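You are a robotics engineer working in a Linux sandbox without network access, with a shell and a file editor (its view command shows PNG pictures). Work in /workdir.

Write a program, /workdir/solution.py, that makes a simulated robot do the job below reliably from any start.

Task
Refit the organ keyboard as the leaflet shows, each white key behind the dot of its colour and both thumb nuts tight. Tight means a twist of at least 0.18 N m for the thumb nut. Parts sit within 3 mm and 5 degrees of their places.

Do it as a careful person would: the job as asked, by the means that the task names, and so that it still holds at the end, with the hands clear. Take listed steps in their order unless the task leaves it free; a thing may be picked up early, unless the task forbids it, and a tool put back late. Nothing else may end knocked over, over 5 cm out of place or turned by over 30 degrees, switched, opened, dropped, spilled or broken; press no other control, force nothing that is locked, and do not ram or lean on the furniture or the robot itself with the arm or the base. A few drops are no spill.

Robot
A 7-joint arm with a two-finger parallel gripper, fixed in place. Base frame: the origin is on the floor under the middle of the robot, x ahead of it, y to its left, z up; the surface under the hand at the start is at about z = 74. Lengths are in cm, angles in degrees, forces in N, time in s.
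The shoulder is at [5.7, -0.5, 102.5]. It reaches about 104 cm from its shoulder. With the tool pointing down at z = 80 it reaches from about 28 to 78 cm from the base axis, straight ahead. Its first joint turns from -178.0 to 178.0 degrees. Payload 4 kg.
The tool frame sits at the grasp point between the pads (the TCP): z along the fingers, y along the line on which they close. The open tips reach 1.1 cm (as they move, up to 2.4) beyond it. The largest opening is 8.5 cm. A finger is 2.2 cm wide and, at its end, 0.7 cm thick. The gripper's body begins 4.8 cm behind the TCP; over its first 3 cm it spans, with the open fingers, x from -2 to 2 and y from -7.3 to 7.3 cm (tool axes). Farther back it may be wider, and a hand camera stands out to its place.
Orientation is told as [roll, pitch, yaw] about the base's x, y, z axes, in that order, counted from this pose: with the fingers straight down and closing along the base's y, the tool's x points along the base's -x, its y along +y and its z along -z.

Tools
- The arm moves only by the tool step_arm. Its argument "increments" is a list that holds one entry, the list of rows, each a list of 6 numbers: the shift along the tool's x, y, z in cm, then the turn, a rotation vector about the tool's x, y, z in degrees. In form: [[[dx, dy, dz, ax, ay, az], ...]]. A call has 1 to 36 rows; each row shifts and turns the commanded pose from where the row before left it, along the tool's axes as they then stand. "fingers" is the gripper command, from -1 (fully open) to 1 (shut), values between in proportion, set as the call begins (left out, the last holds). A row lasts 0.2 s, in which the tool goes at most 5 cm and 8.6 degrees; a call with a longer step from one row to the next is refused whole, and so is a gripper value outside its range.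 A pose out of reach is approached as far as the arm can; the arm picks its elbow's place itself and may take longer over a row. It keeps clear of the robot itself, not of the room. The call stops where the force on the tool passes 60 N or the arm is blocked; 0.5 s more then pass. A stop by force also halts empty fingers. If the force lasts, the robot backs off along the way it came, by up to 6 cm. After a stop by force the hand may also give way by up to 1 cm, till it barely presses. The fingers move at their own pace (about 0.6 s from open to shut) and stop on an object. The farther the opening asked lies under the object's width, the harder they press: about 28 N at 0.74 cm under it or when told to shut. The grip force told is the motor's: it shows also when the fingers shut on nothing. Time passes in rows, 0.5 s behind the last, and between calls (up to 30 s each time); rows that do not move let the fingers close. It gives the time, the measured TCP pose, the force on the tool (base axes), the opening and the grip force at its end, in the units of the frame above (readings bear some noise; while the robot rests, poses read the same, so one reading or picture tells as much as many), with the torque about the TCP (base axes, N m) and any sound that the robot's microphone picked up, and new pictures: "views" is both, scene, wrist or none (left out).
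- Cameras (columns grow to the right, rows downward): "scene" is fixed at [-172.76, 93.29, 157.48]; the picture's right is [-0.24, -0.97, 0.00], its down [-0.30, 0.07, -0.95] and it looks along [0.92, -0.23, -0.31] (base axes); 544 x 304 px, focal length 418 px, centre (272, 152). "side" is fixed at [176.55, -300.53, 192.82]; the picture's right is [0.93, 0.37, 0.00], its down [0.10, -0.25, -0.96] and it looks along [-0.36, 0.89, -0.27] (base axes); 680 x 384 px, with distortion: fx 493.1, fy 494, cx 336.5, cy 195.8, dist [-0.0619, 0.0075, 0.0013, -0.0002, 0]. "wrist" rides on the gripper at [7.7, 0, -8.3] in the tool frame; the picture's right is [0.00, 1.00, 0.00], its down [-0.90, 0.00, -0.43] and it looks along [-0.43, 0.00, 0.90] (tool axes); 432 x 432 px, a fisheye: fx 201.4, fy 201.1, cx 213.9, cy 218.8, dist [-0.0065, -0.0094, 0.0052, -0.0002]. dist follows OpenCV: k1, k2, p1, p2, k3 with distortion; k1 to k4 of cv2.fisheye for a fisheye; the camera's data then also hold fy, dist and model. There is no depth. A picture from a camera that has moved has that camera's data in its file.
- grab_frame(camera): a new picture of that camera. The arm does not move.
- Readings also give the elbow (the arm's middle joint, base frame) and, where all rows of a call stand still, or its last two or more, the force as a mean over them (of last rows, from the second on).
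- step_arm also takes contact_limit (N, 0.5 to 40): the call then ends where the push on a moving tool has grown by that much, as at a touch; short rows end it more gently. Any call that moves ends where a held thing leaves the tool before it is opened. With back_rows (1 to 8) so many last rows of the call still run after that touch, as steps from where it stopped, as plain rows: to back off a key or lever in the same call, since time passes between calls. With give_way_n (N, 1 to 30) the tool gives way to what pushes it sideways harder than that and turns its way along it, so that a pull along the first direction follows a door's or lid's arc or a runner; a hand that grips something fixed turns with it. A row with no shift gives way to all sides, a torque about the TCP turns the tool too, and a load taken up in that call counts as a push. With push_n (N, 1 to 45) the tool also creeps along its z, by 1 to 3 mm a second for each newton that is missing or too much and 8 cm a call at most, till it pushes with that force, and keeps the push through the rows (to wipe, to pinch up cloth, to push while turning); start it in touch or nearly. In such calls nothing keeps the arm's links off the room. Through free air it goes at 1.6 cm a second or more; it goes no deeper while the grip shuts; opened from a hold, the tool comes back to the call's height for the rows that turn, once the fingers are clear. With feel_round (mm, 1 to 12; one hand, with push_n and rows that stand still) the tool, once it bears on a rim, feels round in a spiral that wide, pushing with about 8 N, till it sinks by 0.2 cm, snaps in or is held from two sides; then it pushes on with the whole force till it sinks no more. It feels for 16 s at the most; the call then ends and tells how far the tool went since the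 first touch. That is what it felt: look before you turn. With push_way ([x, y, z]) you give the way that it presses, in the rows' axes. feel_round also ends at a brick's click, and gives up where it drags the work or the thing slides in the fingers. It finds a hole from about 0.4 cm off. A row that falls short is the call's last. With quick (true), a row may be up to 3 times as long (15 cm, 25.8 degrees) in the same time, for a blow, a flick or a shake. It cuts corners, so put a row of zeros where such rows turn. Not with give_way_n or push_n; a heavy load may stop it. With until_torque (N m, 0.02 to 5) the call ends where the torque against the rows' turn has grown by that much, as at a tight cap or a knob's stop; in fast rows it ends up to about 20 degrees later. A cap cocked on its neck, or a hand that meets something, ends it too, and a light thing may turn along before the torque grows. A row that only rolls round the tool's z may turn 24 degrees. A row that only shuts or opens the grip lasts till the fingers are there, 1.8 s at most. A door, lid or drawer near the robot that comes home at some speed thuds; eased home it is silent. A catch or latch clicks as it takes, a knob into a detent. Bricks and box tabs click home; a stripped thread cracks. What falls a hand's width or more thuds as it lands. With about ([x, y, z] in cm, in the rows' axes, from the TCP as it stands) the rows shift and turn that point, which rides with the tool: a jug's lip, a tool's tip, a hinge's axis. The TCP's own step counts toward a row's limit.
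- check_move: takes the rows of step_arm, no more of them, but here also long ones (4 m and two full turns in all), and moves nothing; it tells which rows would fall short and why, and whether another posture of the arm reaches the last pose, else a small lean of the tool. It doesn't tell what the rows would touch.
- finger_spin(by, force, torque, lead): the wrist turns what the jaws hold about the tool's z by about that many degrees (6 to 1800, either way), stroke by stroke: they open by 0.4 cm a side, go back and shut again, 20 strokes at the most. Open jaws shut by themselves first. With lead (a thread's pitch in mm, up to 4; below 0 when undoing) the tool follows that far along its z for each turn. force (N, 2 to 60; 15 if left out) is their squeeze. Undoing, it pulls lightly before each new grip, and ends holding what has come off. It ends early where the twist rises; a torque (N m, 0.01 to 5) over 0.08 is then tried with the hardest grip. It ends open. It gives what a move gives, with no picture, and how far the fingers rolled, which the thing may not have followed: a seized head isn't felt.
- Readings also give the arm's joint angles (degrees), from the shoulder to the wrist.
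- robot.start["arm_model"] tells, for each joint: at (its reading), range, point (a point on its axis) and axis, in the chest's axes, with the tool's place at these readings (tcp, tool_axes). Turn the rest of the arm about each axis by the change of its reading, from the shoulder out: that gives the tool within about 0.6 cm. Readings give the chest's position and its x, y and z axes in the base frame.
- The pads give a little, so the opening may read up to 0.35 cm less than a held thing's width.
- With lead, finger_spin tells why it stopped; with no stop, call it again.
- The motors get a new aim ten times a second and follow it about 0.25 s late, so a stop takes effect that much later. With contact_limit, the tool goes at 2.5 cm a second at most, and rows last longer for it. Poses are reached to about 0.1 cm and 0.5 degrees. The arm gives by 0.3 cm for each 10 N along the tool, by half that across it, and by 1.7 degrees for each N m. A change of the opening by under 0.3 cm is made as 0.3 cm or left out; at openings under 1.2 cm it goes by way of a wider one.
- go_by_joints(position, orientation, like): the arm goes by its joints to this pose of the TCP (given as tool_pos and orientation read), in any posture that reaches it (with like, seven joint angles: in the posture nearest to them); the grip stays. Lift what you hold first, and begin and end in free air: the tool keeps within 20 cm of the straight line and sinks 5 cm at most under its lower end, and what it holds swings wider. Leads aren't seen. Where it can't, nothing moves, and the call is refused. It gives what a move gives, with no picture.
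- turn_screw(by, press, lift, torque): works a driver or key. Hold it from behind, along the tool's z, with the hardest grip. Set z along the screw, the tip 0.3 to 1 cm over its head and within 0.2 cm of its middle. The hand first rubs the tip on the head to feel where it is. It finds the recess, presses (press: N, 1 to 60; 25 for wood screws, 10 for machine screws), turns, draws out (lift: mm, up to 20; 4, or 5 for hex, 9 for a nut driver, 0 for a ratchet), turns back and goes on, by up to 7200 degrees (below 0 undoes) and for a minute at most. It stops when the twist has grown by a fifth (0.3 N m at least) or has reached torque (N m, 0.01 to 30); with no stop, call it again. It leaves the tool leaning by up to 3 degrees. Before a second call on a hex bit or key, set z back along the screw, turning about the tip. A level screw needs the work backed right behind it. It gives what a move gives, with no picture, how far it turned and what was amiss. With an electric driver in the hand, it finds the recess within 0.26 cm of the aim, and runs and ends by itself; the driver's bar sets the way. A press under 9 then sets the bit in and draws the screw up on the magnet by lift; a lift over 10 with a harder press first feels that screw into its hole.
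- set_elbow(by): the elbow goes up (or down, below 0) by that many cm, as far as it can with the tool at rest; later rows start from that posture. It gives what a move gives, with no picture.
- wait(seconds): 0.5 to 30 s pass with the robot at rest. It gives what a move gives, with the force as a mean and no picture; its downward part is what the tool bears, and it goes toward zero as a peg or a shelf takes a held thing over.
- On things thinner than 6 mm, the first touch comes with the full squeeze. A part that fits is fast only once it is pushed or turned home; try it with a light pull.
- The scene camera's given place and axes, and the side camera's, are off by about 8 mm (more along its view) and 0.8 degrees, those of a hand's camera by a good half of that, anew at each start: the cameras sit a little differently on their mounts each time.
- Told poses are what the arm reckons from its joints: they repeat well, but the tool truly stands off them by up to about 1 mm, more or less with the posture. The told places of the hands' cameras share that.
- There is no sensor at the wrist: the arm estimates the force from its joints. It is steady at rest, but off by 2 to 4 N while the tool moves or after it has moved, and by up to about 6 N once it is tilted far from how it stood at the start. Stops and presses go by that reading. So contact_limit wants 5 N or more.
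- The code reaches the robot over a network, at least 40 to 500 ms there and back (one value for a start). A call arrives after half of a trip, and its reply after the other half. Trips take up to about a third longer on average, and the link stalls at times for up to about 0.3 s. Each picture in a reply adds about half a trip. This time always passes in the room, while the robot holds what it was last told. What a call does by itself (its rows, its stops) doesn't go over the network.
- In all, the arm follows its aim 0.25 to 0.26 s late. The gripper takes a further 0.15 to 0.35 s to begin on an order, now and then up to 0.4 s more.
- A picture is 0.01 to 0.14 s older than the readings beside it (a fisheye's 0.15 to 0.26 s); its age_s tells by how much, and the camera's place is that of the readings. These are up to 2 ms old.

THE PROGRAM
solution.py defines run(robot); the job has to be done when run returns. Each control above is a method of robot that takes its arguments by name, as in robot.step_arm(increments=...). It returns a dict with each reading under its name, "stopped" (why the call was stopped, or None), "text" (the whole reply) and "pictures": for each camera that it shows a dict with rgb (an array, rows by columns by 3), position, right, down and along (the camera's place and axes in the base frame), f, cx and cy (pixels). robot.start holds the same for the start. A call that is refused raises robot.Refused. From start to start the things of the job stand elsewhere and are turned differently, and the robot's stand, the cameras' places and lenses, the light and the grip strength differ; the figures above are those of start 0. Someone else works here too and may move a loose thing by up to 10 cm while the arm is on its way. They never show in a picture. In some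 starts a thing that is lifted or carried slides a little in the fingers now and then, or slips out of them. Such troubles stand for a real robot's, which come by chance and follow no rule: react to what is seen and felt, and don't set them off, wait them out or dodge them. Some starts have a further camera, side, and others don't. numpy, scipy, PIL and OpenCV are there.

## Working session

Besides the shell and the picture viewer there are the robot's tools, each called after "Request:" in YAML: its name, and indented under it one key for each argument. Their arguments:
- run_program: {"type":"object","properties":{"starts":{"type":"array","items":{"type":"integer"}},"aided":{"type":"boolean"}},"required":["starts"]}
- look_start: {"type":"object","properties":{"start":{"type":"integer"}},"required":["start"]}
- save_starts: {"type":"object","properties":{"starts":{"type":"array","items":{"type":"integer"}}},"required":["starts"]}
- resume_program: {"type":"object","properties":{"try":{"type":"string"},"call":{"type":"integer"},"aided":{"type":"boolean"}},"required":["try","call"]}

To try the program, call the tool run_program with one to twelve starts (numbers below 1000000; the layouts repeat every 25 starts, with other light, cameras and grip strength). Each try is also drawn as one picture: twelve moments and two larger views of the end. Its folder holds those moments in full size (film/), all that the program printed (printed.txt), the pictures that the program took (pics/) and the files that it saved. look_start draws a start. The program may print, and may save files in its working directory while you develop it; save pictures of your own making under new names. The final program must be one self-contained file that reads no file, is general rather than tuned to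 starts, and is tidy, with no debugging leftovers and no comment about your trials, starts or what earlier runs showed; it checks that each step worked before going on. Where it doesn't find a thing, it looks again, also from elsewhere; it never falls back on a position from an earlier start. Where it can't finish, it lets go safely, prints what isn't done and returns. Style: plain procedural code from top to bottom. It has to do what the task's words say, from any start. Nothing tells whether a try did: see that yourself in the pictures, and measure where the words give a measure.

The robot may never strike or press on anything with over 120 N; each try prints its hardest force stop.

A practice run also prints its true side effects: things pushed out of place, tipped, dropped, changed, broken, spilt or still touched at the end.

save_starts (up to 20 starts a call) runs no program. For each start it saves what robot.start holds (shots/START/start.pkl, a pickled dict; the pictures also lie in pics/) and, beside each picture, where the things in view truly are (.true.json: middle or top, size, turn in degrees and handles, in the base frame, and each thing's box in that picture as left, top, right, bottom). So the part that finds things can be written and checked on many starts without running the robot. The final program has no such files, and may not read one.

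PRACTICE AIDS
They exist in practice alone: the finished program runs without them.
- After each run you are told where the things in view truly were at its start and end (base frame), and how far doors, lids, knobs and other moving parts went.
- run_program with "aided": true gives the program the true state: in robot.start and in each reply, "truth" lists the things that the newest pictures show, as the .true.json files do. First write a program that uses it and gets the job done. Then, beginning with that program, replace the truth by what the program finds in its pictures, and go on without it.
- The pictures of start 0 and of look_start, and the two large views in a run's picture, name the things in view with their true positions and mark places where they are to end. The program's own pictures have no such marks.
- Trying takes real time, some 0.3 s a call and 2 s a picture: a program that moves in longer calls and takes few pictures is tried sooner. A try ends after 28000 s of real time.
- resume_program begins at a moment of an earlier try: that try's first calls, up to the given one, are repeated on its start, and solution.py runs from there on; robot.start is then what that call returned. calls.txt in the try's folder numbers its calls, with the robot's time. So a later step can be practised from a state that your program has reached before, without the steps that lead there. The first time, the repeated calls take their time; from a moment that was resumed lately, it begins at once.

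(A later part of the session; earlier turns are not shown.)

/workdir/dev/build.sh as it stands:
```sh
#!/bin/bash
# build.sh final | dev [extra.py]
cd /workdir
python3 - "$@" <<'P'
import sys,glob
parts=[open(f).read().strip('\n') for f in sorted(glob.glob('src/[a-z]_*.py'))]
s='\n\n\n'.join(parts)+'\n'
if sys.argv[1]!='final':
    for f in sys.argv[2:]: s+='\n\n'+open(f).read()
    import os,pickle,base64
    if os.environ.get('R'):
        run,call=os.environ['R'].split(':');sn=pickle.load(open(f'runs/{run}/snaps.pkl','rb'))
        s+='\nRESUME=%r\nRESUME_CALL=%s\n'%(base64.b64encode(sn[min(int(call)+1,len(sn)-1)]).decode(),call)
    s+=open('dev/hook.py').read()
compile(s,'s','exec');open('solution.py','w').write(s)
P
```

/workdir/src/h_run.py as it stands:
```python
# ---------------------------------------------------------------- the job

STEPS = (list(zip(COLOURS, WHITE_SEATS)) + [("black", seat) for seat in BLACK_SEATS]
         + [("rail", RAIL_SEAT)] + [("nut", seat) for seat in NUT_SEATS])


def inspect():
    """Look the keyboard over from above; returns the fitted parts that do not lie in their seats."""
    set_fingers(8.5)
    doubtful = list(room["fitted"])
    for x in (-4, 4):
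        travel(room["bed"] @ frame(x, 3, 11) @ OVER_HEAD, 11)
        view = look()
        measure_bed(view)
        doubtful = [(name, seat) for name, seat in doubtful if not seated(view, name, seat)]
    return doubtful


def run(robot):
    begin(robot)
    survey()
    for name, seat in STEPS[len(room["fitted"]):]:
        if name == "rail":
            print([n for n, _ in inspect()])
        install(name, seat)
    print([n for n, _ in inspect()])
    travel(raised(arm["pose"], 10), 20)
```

Request:
run_program:
  starts: [3,4,5,6]

```text
start 3: the program ran to its end; ended at 268 s after 101 calls; force stops 0; side effects: none; picture: runs/021_start3/film.png
truly, at the start (base frame, cm): key bed middle [37.4, 43.5, 77.0], turned -47.0 degrees; red dot key middle [50.1, 17.2, 75.2], turned -49.0 degrees; orange dot key middle [18.7, 48.7, 75.2], turned -52.0 degrees; yellow dot key middle [41.5, 24.4, 75.2], turned -46.0 degrees; green dot key middle [7.6, 62.2, 75.2], turned -51.0 degrees; teal dot key middle [11.4, 50.1, 75.2], turned -45.0 degrees; blue dot key middle [49.9, 9.5, 75.2], turned -40.0 degrees; purple dot key middle [11.2, 57.1, 75.2], turned -47.0 degrees; pink dot key middle [44.9, 20.0, 75.2], turned -51.0 degrees; black key middle [21.0, 65.8, 75.2], turned 38.0 degrees; black key middle [25.3, 68.4, 75.2], turned 49.0 degrees; black key middle [63.6, 11.4, 75.2], turned -64.0 degrees; black key middle [7.7, 75.2, 75.2], turned -42.0 degrees; black key middle [60.5, 31.0, 75.2], turned -135.0 degrees; key rail middle [19.9, 29.5, 74.5], turned 132.0 degrees; thumb nut middle [60.5, 40.7, 74.7], turned 179.0 degrees
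truly, at the end (base frame, cm): key bed middle [37.4, 43.5, 77.0], turned -47.0 degrees; red dot key middle [32.4, 48.8, 78.2], turned -46.0 degrees; orange dot key middle [18.7, 48.7, 75.2], turned -52.0 degrees; yellow dot key middle [41.5, 24.4, 75.2], turned -46.0 degrees; green dot key middle [7.6, 62.2, 75.2], turned -51.0 degrees; teal dot key middle [11.4, 50.1, 75.2], turned -45.0 degrees; blue dot key middle [49.9, 9.5, 75.2], turned -40.0 degrees; purple dot key middle [11.2, 57.1, 75.2], turned -47.0 degrees; pink dot key middle [44.9, 20.0, 75.2], turned -51.0 degrees; black key middle [21.0, 65.8, 75.2], turned 38.0 degrees; black key middle [25.3, 68.4, 75.2], turned 49.0 degrees; black key middle [63.6, 11.4, 75.2], turned -64.0 degrees; black key middle [7.7, 75.2, 75.2], turned -42.0 degrees; black key middle [60.5, 31.0, 75.2], turned -135.0 degrees; key rail middle [19.9, 29.5, 74.5], turned 132.0 degrees
Traceback (most recent call last):
  File "solution.py", line 1157, in run
    _run(robot)
    ~~~~^^^^^^^
  File "solution.py", line 1128, in run
    install(name, seat)
    ~~~~~~~^^^^^^^^^^^^
  File "solution.py", line 1091, in install
    if not pick_up(name):
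           ~~~~~~~^^^^^^
  File "solution.py", line 1166, in g
    r = f(*a, **k); after(r, *a, **k); return r
  File "solution.py", line 918, in pick_up
    pose = handy(name, whereabouts(name))
                       ~~~~~~~~~~~^^^^^^
  File "solution.py", line 870, in whereabouts
    raise Trouble(f"no loose {name} part was found")
<run_path>.Trouble: no loose red part was found

cpu 57.447892135

start 4: the program ran to its end; ended at 1132 s after 497 calls; force stops 0; side effects: none; picture: runs/021_start4/film.png
truly, at the start (base frame, cm): key bed middle [40.6, 39.5, 77.0], turned -49.0 degrees; red dot key middle [48.2, 11.1, 75.2], turned -43.0 degrees; orange dot key middle [20.9, 43.2, 75.2], turned -41.0 degrees; yellow dot key middle [43.0, 18.8, 75.2], turned -47.0 degrees; green dot key middle [8.5, 57.6, 75.2], turned -46.0 degrees; teal dot key middle [17.4, 47.8, 75.2], turned -43.0 degrees; blue dot key middle [55.5, 8.8, 75.2], turned -48.0 degrees; purple dot key middle [10.9, 51.6, 75.2], turned -45.0 degrees; pink dot key middle [50.4, 19.1, 75.2], turned -45.0 degrees; black key middle [27.2, 59.3, 75.2], turned 38.0 degrees; black key middle [29.4, 66.4, 75.2], turned 43.0 degrees; black key middle [59.1, -0.3, 75.2], turned -46.0 degrees; black key middle [6.1, 68.1, 75.2], turned -55.0 degrees; black key middle [60.5, 25.8, 75.2], turned -133.0 degrees; key rail middle [27.0, 27.7, 74.5], turned -66.0 degrees; thumb nut middle [62.3, 31.4, 74.7], turned -56.0 degrees
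truly, at the end (base frame, cm): key bed middle [40.6, 39.5, 77.0], turned -49.0 degrees; red dot key middle [35.7, 46.3, 77.7], turned -49.0 degrees; orange dot key middle [37.2, 44.5, 77.7], turned -49.0 degrees; yellow dot key middle [38.8, 42.7, 77.7], turned -49.0 degrees; green dot key middle [40.4, 41.0, 77.7], turned -49.0 degrees; teal dot key middle [41.9, 39.2, 77.7], turned -48.0 degrees; blue dot key middle [43.5, 37.5, 77.7], turned -49.0 degrees; purple dot key middle [45.1, 35.6, 77.7], turned -49.0 degrees; pink dot key middle [46.6, 33.9, 77.7], turned -48.0 degrees; black key middle [38.0, 47.1, 77.7], turned -49.0 degrees; black key middle [44.4, 39.9, 77.7], turned -49.0 degrees; black key middle [40.0, 45.0, 77.7], turned -48.0 degrees; black key middle [46.2, 37.8, 77.7], turned -49.0 degrees; black key middle [42.7, 41.9, 77.7], turned -49.0 degrees; key rail middle [27.0, 27.7, 74.5], turned -66.0 degrees; thumb nut middle [62.3, 31.4, 74.7], turned -56.0 degrees
Traceback (most recent call last):
  File "solution.py", line 1157, in run
    _run(robot)
    ~~~~^^^^^^^
  File "solution.py", line 1128, in run
    install(name, seat)
    ~~~~~~~^^^^^^^^^^^^
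  File "solution.py", line 1098, in install
    raise Trouble(f"the {name} part did not stay in its seat")
<run_path>.Trouble: the black part did not stay in its seat

cpu 25.133363452

start 5: the program ran to its end; ended at 855 s after 432 calls; force stops 0; side effects: none; picture: runs/021_start5/film.png
truly, at the start (base frame, cm): key bed middle [46.4, 33.2, 77.0], turned -144.0 degrees; red dot key middle [60.0, 4.0, 75.2], turned -44.0 degrees; orange dot key middle [29.8, 39.5, 75.2], turned -39.0 degrees; yellow dot key middle [51.6, 13.7, 75.2], turned -45.0 degrees; green dot key middle [18.5, 51.2, 75.2], turned -45.0 degrees; teal dot key middle [20.8, 40.8, 75.2], turned -41.0 degrees; blue dot key middle [67.1, 4.6, 75.2], turned -48.0 degrees; purple dot key middle [19.8, 45.9, 75.2], turned -45.0 degrees; pink dot key middle [54.6, 6.7, 75.2], turned -47.0 degrees; black key middle [30.8, 56.1, 75.2], turned 41.0 degrees; black key middle [39.3, 58.9, 75.2], turned 52.0 degrees; black key middle [75.4, 5.8, 75.2], turned -48.0 degrees; black key middle [20.4, 63.5, 75.2], turned -68.0 degrees; black key middle [65.2, 17.2, 75.2], turned -129.0 degrees; key rail middle [33.6, 17.6, 74.5], turned 122.0 degrees; thumb nut middle [64.8, 26.9, 74.7], turned -73.0 degrees
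truly, at the end (base frame, cm): key bed middle [46.4, 33.2, 77.0], turned -144.0 degrees; red dot key middle [53.5, 37.4, 77.7], turned -144.0 degrees; orange dot key middle [51.7, 36.0, 77.7], turned -144.0 degrees; yellow dot key middle [49.8, 34.6, 77.7], turned -144.0 degrees; green dot key middle [47.9, 33.2, 77.7], turned -144.0 degrees; teal dot key middle [46.0, 31.9, 77.7], turned -144.0 degrees; blue dot key middle [44.0, 30.5, 77.7], turned -144.0 degrees; purple dot key middle [42.1, 29.1, 77.7], turned -144.0 degrees; pink dot key middle [40.2, 27.7, 77.7], turned -144.0 degrees; black key middle [51.7, 13.6, 75.2], turned 135.0 degrees; black key middle [39.3, 58.9, 75.2], turned 52.0 degrees; black key middle [75.4, 5.8, 75.2], turned -48.0 degrees; black key middle [20.4, 63.5, 75.2], turned -68.0 degrees; black key middle [65.2, 17.2, 75.2], turned -129.0 degrees; key rail middle [33.6, 17.6, 74.5], turned 122.0 degrees; thumb nut middle [64.8, 26.9, 74.7], turned -73.0 degrees
Traceback (most recent call last):
  File "solution.py", line 1157, in run
    _run(robot)
    ~~~~^^^^^^^
  File "solution.py", line 1128, in run
    install(name, seat)
    ~~~~~~~^^^^^^^^^^^^
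  File "solution.py", line 1101, in install
    raise Trouble(f"the {name} part could not be fitted")
<run_path>.Trouble: the black part could not be fitted

cpu 34.815867376

start 6: the program ran to its end; ended at 1243 s after 544 calls; force stops 0; side effects: none; picture: runs/021_start6/film.png
truly, at the start (base frame, cm): key bed middle [45.4, 37.5, 77.0], turned -45.0 degrees; red dot key middle [60.2, 13.3, 75.2], turned -44.0 degrees; orange dot key middle [26.2, 42.6, 75.2], turned -37.0 degrees; yellow dot key middle [50.4, 20.1, 75.2], turned -42.0 degrees; green dot key middle [14.8, 55.2, 75.2], turned -48.0 degrees; teal dot key middle [20.4, 45.9, 75.2], turned -53.0 degrees; blue dot key middle [62.1, 7.5, 75.2], turned -37.0 degrees; purple dot key middle [18.2, 52.2, 75.2], turned -47.0 degrees; pink dot key middle [55.1, 15.6, 75.2], turned -52.0 degrees; black key middle [30.0, 58.3, 75.2], turned 33.0 degrees; black key middle [32.6, 65.4, 75.2], turned 27.0 degrees; black key middle [75.6, 5.9, 75.2], turned -29.0 degrees; black key middle [14.6, 63.3, 75.2], turned -49.0 degrees; black key middle [70.2, 22.4, 75.2], turned -134.0 degrees; key rail middle [33.6, 26.9, 74.5], turned -52.0 degrees; thumb nut middle [66.6, 34.2, 74.7], turned -43.0 degrees
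truly, at the end (base frame, cm): key bed middle [45.4, 37.5, 77.0], turned -45.0 degrees; red dot key middle [40.1, 43.9, 77.7], turned -45.0 degrees; orange dot key middle [41.8, 42.2, 77.7], turned -45.0 degrees; yellow dot key middle [43.5, 40.6, 77.7], turned -45.0 degrees; green dot key middle [45.2, 38.9, 77.7], turned -45.0 degrees; teal dot key middle [46.8, 37.2, 77.7], turned -45.0 degrees; blue dot key middle [48.5, 35.5, 77.7], turned -45.0 degrees; purple dot key middle [50.1, 33.9, 77.7], turned -45.0 degrees; pink dot key middle [51.8, 32.2, 77.7], turned -45.0 degrees; black key middle [42.5, 44.9, 77.7], turned -45.0 degrees; black key middle [49.3, 38.1, 77.7], turned -45.0 degrees; black key middle [47.4, 40.0, 77.7], turned -45.0 degrees; black key middle [51.2, 36.1, 77.7], turned -45.0 degrees; black key middle [44.5, 42.9, 77.7], turned -45.0 degrees; key rail middle [49.7, 41.9, 78.3], turned 135.0 degrees; thumb nut middle [41.9, 49.7, 79.5], turned -13.0 degrees
[]
Traceback (most recent call last):
  File "solution.py", line 1157, in run
    _run(robot)
    ~~~~^^^^^^^
  File "solution.py", line 1128, in run
    install(name, seat)
    ~~~~~~~^^^^^^^^^^^^
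  File "solution.py", line 1098, in install
    raise Trouble(f"the {name} part did not stay in its seat")
<run_path>.Trouble: the nut part did not stay in its seat

cpu 24.948373972
```

```bash
cd /workdir; ls runs | tail -5
```

```text
020_start2
021_start3
021_start4
021_start5
021_start6
```

```bash
cd /workdir
grep -v "bed True" runs/021_start3/trace.txt | sed -n '/CAL/,$p' | cut -c1-190 | head -60
```

```text
>> CAL True [ 0.3  -0.21  0.3   0.09  0.15 -0.36] 74.01262381840056 [ 37.39  43.57  74.01   0.     0.   -47.03]
>> PARTS [('black', 60.4, 31.1, -135.0, 0.8), ('rail', 19.8, 29.5, 41.4, 0.8), ('black', 21.0, 65.9, 38.5, 0.7), ('black', 25.2, 68.6, 49.6, 0.7), ('black', 63.5, 11.4, -63.3, 0.7), ('blue',
  #41 t=101 install/pick_up/set_fingers p=[38.95 45.04 84.82] pol=[  54.   56. -140.    0.    0.] w=2.76 F=[ 1.  -0.1  1.4] j3,7=63,-104  
  #42 t=103 install/pick_up/travel/swing p=[37.43 43.49 84.85] pol=[  54.   54. -140.   -0.   -0.] w=2.76 F=[0.3 1.  2. ] j3,7=64,-102  
  #43 t=106 install/pick_up/travel/swing p=[49.46 17.33 84.74] pol=[  22.   47. -161.    0.    0.] w=2.76 F=[-0.1  2.7  1.1] j3,7=74,-113  
  #44 t=108 install/pick_up/travel/swing p=[49.55 17.4  84.17] pol=[  22.   47. -161.   -0.   -0.] w=2.76 F=[1.3 1.4 2.8] j3,7=73,-112  
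  #45 t=110 install/pick_up/straighten_arm p=[49.57 17.39 84.18] pol=[  22.   47. -161.   -0.   -0.] w=2.76 F=[1.3 2.2 1.8] j3,7=18,-149  
  #46 t=113 install/pick_up/move p=[49.36 17.3  79.89] pol=[  22.   47. -161.    0.    0.] w=2.76 F=[1.8 1.9 2.5] j3,7=16,-146  
  #47 t=114 install/pick_up/look P16 p=[49.29 17.25 79.98] pol=[  22.   47. -161.    0.    0.] w=2.76 F=[1.8 2.6 2.8] j3,7=16,-146  
  #48 t=116 install/pick_up/move p=[49.42 17.35 79.13] pol=[  22.   47. -161.   -0.    0.] w=2.76 F=[0.4 1.8 3.6] j3,7=16,-147  
  #49 t=119 install/pick_up/move p=[49.51 17.43 77.15] pol=[  22.   47. -161.   -0.    0.] w=2.76 F=[1.4 0.7 2.4] j3,7=15,-146  
  #50 t=121 install/pick_up/set_fingers p=[49.52 17.43 77.16] pol=[  22.   47. -161.   -0.    0.] w=1.28 F=[2.2 1.1 2.1] j3,7=15,-146  
  #51 t=123 install/pick_up/move p=[49.53 17.42 80.19] pol=[  22.   47. -161.   -0.    0.] w=1.28 F=[3.  2.1 2.3] j3,7=16,-148  
  #52 t=124 install/pick_up/look P17 p=[49.54 17.42 80.15] pol=[  22.   47. -161.   -0.    0.] w=1.28 F=[3.  2.1 2.3] j3,7=15,-148  
>> held red [-0.02 -0.09 -0.03 -0.03  0.04 -0.08] True share 0.96
>> PICK red True
  #53 t=126 install/lower_in/travel/swing p=[49.48 17.45 84.54] pol=[  22.   47. -161.   -0.    0.] w=1.28 F=[ 0.1  0.3 -0.1] j3,7=17,-149  
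  #54 t=134 install/lower_in/travel/swing p=[36.91 40.03 84.46] pol=[52. 51. 64.  0. -0.] w=1.28 F=[-0.9  1.   1.7] j3,7=-49,31  
  #55 t=138 install/lower_in/travel/swing p=[31.1  49.53 84.49] pol=[ 63.  56. 160.  -0.   0.] w=0.00 F=[1.5 2.1 2.1] j3,7=-68,121 stopped in row 16: the held thing left the tool; the comman
>> LOWER red False
  #56 t=140 install/pick_up/whereabouts/sweep/set_fingers p=[31.11 49.53 84.51] pol=[ 63.  56. 160.  -0.   0.] w=8.48 F=[1.5 2.4 2.1] j3,7=-68,121  
  #57 t=143 install/pick_up/whereabouts/sweep/travel/swing p=[31.04 49.52 98.07] pol=[ 63.  55. 160.  -0.   0.] w=8.48 F=[0.7 0.9 1.3] j3,7=-73,128  
  #58 t=151 install/pick_up/whereabouts/sweep/travel/swing p=[21.5  47.55 97.96] pol=[ 72.  50. -90.  -0.  -0.] w=8.48 F=[ 0.5 -0.5  2.9] j3,7=-20,-98  
  #59 t=152 install/pick_up/whereabouts/sweep/look P18 p=[21.4  47.61 97.85] pol=[ 72.  50. -90.  -0.  -0.] w=8.48 F=[0.1 0.2 3.7] j3,7=-20,-98  
  #60 t=154 install/pick_up/whereabouts/sweep/travel/swing p=[ 5.84 50.06 98.02] pol=[ 90.  50. -90.  -0.  -0.] w=8.48 F=[2.2 0.6 3.1] j3,7=-26,-101  
  #61 t=156 install/pick_up/whereabouts/sweep/look P19 p=[ 5.86 50.02 97.99] pol=[ 90.  50. -90.  -0.  -0.] w=8.48 F=[2.3 0.6 3.1] j3,7=-26,-101  
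  #62 t=158 install/pick_up/whereabouts/sweep/travel/swing p=[-9.63 47.36 98.02] pol=[108.  50. -90.  -0.   0.] w=8.48 F=[0.6 1.4 1.1] j3,7=-30,-103  
  #63 t=159 install/pick_up/whereabouts/sweep/look P20 p=[-9.56 47.45 98.1 ] pol=[108.  50. -90.  -0.  -0.] w=8.48 F=[0.6 1.4 1.1] j3,7=-30,-103  
  #64 t=163 install/pick_up/whereabouts/sweep/travel/swing p=[35.42 40.74 97.89] pol=[ 54.  50. -90.  -0.   0.] w=8.48 F=[-0.1  0.1  1.3] j3,7=-14,-96  
  #65 t=164 install/pick_up/whereabouts/sweep/look P21 p=[35.32 40.64 97.92] pol=[ 54.  50. -90.  -0.   0.] w=8.48 F=[0.1 0.4 1.5] j3,7=-14,-96  
  #66 t=167 install/pick_up/whereabouts/sweep/travel/swing p=[46.46 29.47 97.97] pol=[ 36.  50. -90.   0.  -0.] w=8.48 F=[1.4 1.2 4.2] j3,7=-8,-93  
  #67 t=168 install/pick_up/whereabouts/sweep/look P22 p=[46.41 29.51 97.95] pol=[ 36.  50. -90.  -0.   0.] w=8.48 F=[1.5 1.3 4.1] j3,7=-8,-93  
  #68 t=171 install/pick_up/whereabouts/sweep/travel/swing p=[53.54 15.59 97.96] pol=[ 18.  50. -90.   0.   0.] w=8.48 F=[2.1 5.  3.1] j3,7=-1,-90  
  #69 t=172 install/pick_up/whereabouts/sweep/look P23 p=[53.51 15.56 97.93] pol=[ 18.  50. -90.   0.   0.] w=8.48 F=[1.9 4.2 3.1] j3,7=-1,-90  
  #70 t=174 install/pick_up/whereabouts/sweep/travel/swing p=[56.04  0.07 98.09] pol=[  0.  50. -90.   0.   0.] w=8.48 F=[0.8 1.9 3.7] j3,7=4,-88  
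  #71 t=176 install/pick_up/whereabouts/sweep/look P24 p=[56.05  0.09 98.1 ] pol=[  0.  50. -90.   0.   0.] w=8.48 F=[0.7 1.7 3.7] j3,7=4,-88  
>> PARTS [('black', 21.0, 65.9, 38.5, 0.8), ('black', 60.5, 31.1, -135.0, 0.8), ('black', 63.5, 11.4, -63.4, 0.8), ('rail', 19.9, 29.6, 41.5, 0.8), ('black', 25.2, 68.6, 49.6, 0.8), ('black'
  #72 t=188 install/pick_up/whereabouts/sweep/set_fingers p=[56.05  0.1  98.1 ] pol=[  0.  50. -90.   0.   0.] w=8.48 F=[0.8 1.8 3.8] j3,7=4,-88  
  #73 t=195 install/pick_up/whereabouts/sweep/travel/swing p=[47.62  6.66 98.07] pol=[ 9. 42. 90. -0. -0.] w=8.48 F=[1.9 1.8 4.1] j3,7=-41,73  
  #74 t=196 install/pick_up/whereabouts/sweep/look P25 p=[47.46  6.67 98.04] pol=[ 9. 42. 90. -0. -0.] w=8.48 F=[1.9 1.8 4. ] j3,7=-41,73  
  #75 t=199 install/pick_up/whereabouts/sweep/travel/swing p=[43.31 19.12 98.04] pol=[27. 42. 90.  0. -0.] w=8.48 F=[ 0.6 -1.2  3.4] j3,7=-46,72  
  #76 t=200 install/pick_up/whereabouts/sweep/look P26 p=[43.34 19.04 98.07] pol=[27. 42. 90.  0.  0.] w=8.48 F=[ 0.7 -1.2  3.4] j3,7=-47,72  
  #77 t=202 install/pick_up/whereabouts/sweep/travel/swing p=[35.59 29.71 98.06] pol=[45. 42. 90. -0.  0.] w=8.48 F=[2.3 2.  1.7] j3,7=-52,68  
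  #78 t=204 install/pick_up/whereabouts/sweep/look P27 p=[35.61 29.78 98.05] pol=[45. 42. 90. -0.  0.] w=8.48 F=[2.4 1.7 1.7] j3,7=-52,68  
  #79 t=206 install/pick_up/whereabouts/sweep/travel/swing p=[24.94 37.46 98.03] pol=[63. 42. 90. -0. -0.] w=8.48 F=[0.9 2.1 1.1] j3,7=-56,66  
  #80 t=208 install/pick_up/whereabouts/sweep/look P28 p=[24.94 37.44 98.05] pol=[63. 42. 90.  0. -0.] w=8.48 F=[0.9 2.4 1.1] j3,7=-56,66  
  #81 t=210 install/pick_up/whereabouts/sweep/travel/swing p=[12.48 41.42 98.09] pol=[81. 42. 90.  0. -0.] w=8.48 F=[3.2 1.7 1.3] j3,7=-60,64  
  #82 t=211 install/pick_up/whereabouts/sweep/look P29 p=[12.54 41.47 98.07] pol=[81. 42. 90.  0. -0.] w=8.48 F=[3.2 1.8 1.2] j3,7=-60,64  
  #83 t=214 install/pick_up/whereabouts/sweep/travel/swing p=[-0.66 41.31 98.07] pol=[99. 42. 90.  0.  0.] w=8.48 F=[1.9 1.2 1.9] j3,7=-64,61  
  #84 t=215 install/pick_up/whereabouts/sweep/look P30 p=[-0.68 41.34 98.11] pol=[99. 42. 90.  0.  0.] w=8.48 F=[1.8 0.8 2. ] j3,7=-64,61  
  #85 t=220 install/pick_up/whereabouts/sweep/travel/swing p=[47.79 -6.2  98.27] pol=[-8. 42. 90. -0.  0.] w=8.48 F=[-0.1  1.6  4.1] j3,7=-37,76  
  #86 t=222 install/pick_up/whereabouts/sweep/look P31 p=[47.66 -6.27 98.29] pol=[-9. 42. 90.  0. -0.] w=8.48 F=[-0.3  1.6  4. ] j3,7=-37,76  
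>> PARTS [('rail', 19.8, 29.5, 41.5, 0.8), ('black', 60.3, 31.1, -134.9, 0.8), ('black', 21.0, 65.9, 38.5, 0.7), ('black', 25.2, 68.5, 49.7, 0.7), ('blue', 49.8, 9.5, -39.9, 0.7), ('teal', 1
  #87 t=237 install/pick_up/whereabouts/sweep/set_fingers p=[47.66 -6.27 98.28] pol=[-9. 42. 90.  0. -0.] w=8.48 F=[-0.4  1.6  3.9] j3,7=-37,76  
  #88 t=240 install/pick_up/whereabouts/sweep/travel/swing p=[56.08  0.31 98.32] pol=[  0.  50. 135.   0.   0.] w=8.48 F=[0.2 0.9 1.7] j3,7=-47,114  
  #89 t=242 install/pick_up/whereabouts/sweep/look P32 p=[56.04  0.34 98.33] pol=[  0.  50. 135.   0.   0.] w=8.48 F=[0.1 0.9 1.9] j3,7=-47,114  
  #90 t=244 install/pick_up/whereabouts/sweep/travel/swing p=[53.35 15.84 98.27] pol=[ 19.  50. 135.  -0.  -0.] w=8.48 F=[1.4 0.8 3.1] j3,7=-52,111  
  #91 t=245 install/pick_up/whereabouts/sweep/look P33 p=[53.35 15.87 98.22] pol=[ 19.  50. 135.  -0.  -0.] w=8.48 F=[1.3 0.9 3.2] j3,7=-52,111  
  #92 t=248 install/pick_up/whereabouts/sweep/travel/swing p=[46.17 29.66 98.15] pol=[ 36.  50. 135.  -0.   0.] w=8.48 F=[2.3 1.4 1.5] j3,7=-54,110  
  #93 t=249 install/pick_up/whereabouts/sweep/look P34 p=[46.22 29.61 98.22] pol=[ 36.  50. 135.  -0.   0.] w=8.48 F=[2.3 1.3 1.4] j3,7=-54,110  
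```

```bash
cd /workdir && for s in 4 5 6; do echo "== $s"; grep "LOST\|PUT\|LOOKR\|False\|left the" runs/021_start$s/trace.txt | cut -c1-170 | head -40; done
```

```text
== 4
>> LOWER orange False
>> PUT orange
>> LOWER black False
>> PUT black
>> SEATED black False share 0.88
== 5
  #188 t=389 install/lower_in/travel/swing p=[66.92  4.3  84.46] pol=[   4.   61. -142.   -0.    0.] w=0.00 F=[ 0.4 -1.1  0.6] j3,7=17,-133 stopped in row 5: the held thi
>> LOWER blue False
>> LOWER black False
>> PUT black
>> PUT black
>> PUT black
>> PUT black
>> PUT black
>> PUT black
>> PUT black
>> PUT black
== 6
>> LOWER black False
>> PUT black
>> PUT black
>> LOWER black False
>> PUT black
>> bed False [ 45.46  37.41  74.09  -0.02  -0.01 -45.06] share 0.45
```

```bash
cd /workdir && wc -l src/*.py dev/*.py && ls runs | tail -20
```

```text
  225 src/a_shapes.py
  124 src/b_vision.py
  165 src/c_detect.py
  133 src/d_motion.py
  140 src/e_survey.py
  172 src/f_handle.py
  132 src/g_fit.py
   27 src/h_run.py
   49 dev/ba.py
   48 dev/ba2.py
   63 dev/bedfit.py
   13 dev/cal1.py
   14 dev/cal2.py
   44 dev/cal3.py
   33 dev/geo.py
   59 dev/hook.py
   14 dev/hy.py
   11 dev/keyview.py
   24 dev/keyview2.py
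   15 dev/lg.py
   17 dev/maps.py
   16 dev/mont.py
   19 dev/ov.py
   33 dev/t1.py
   32 dev/t2.py
   25 dev/t3.py
   10 dev/t4.py
   31 dev/x1.py
    7 dev/x10.py
   11 dev/x11.py
   43 dev/x2.py
   27 dev/x3.py
   27 dev/x4.py
    8 dev/x5.py
   14 dev/x6.py
   13 dev/x7.py
   14 dev/x8.py
   17 dev/x9.py
   34 dev/xbase.py
 1903 total
008_start10
008_start18
008_start19
008_start2
009_start2
010_start2
011_start2
012_start2
013_start2
014_start2
015_start2
016_start2
017_start2
018_start2
019_start2
020_start2
021_start3
021_start4
021_start5
021_start6
```

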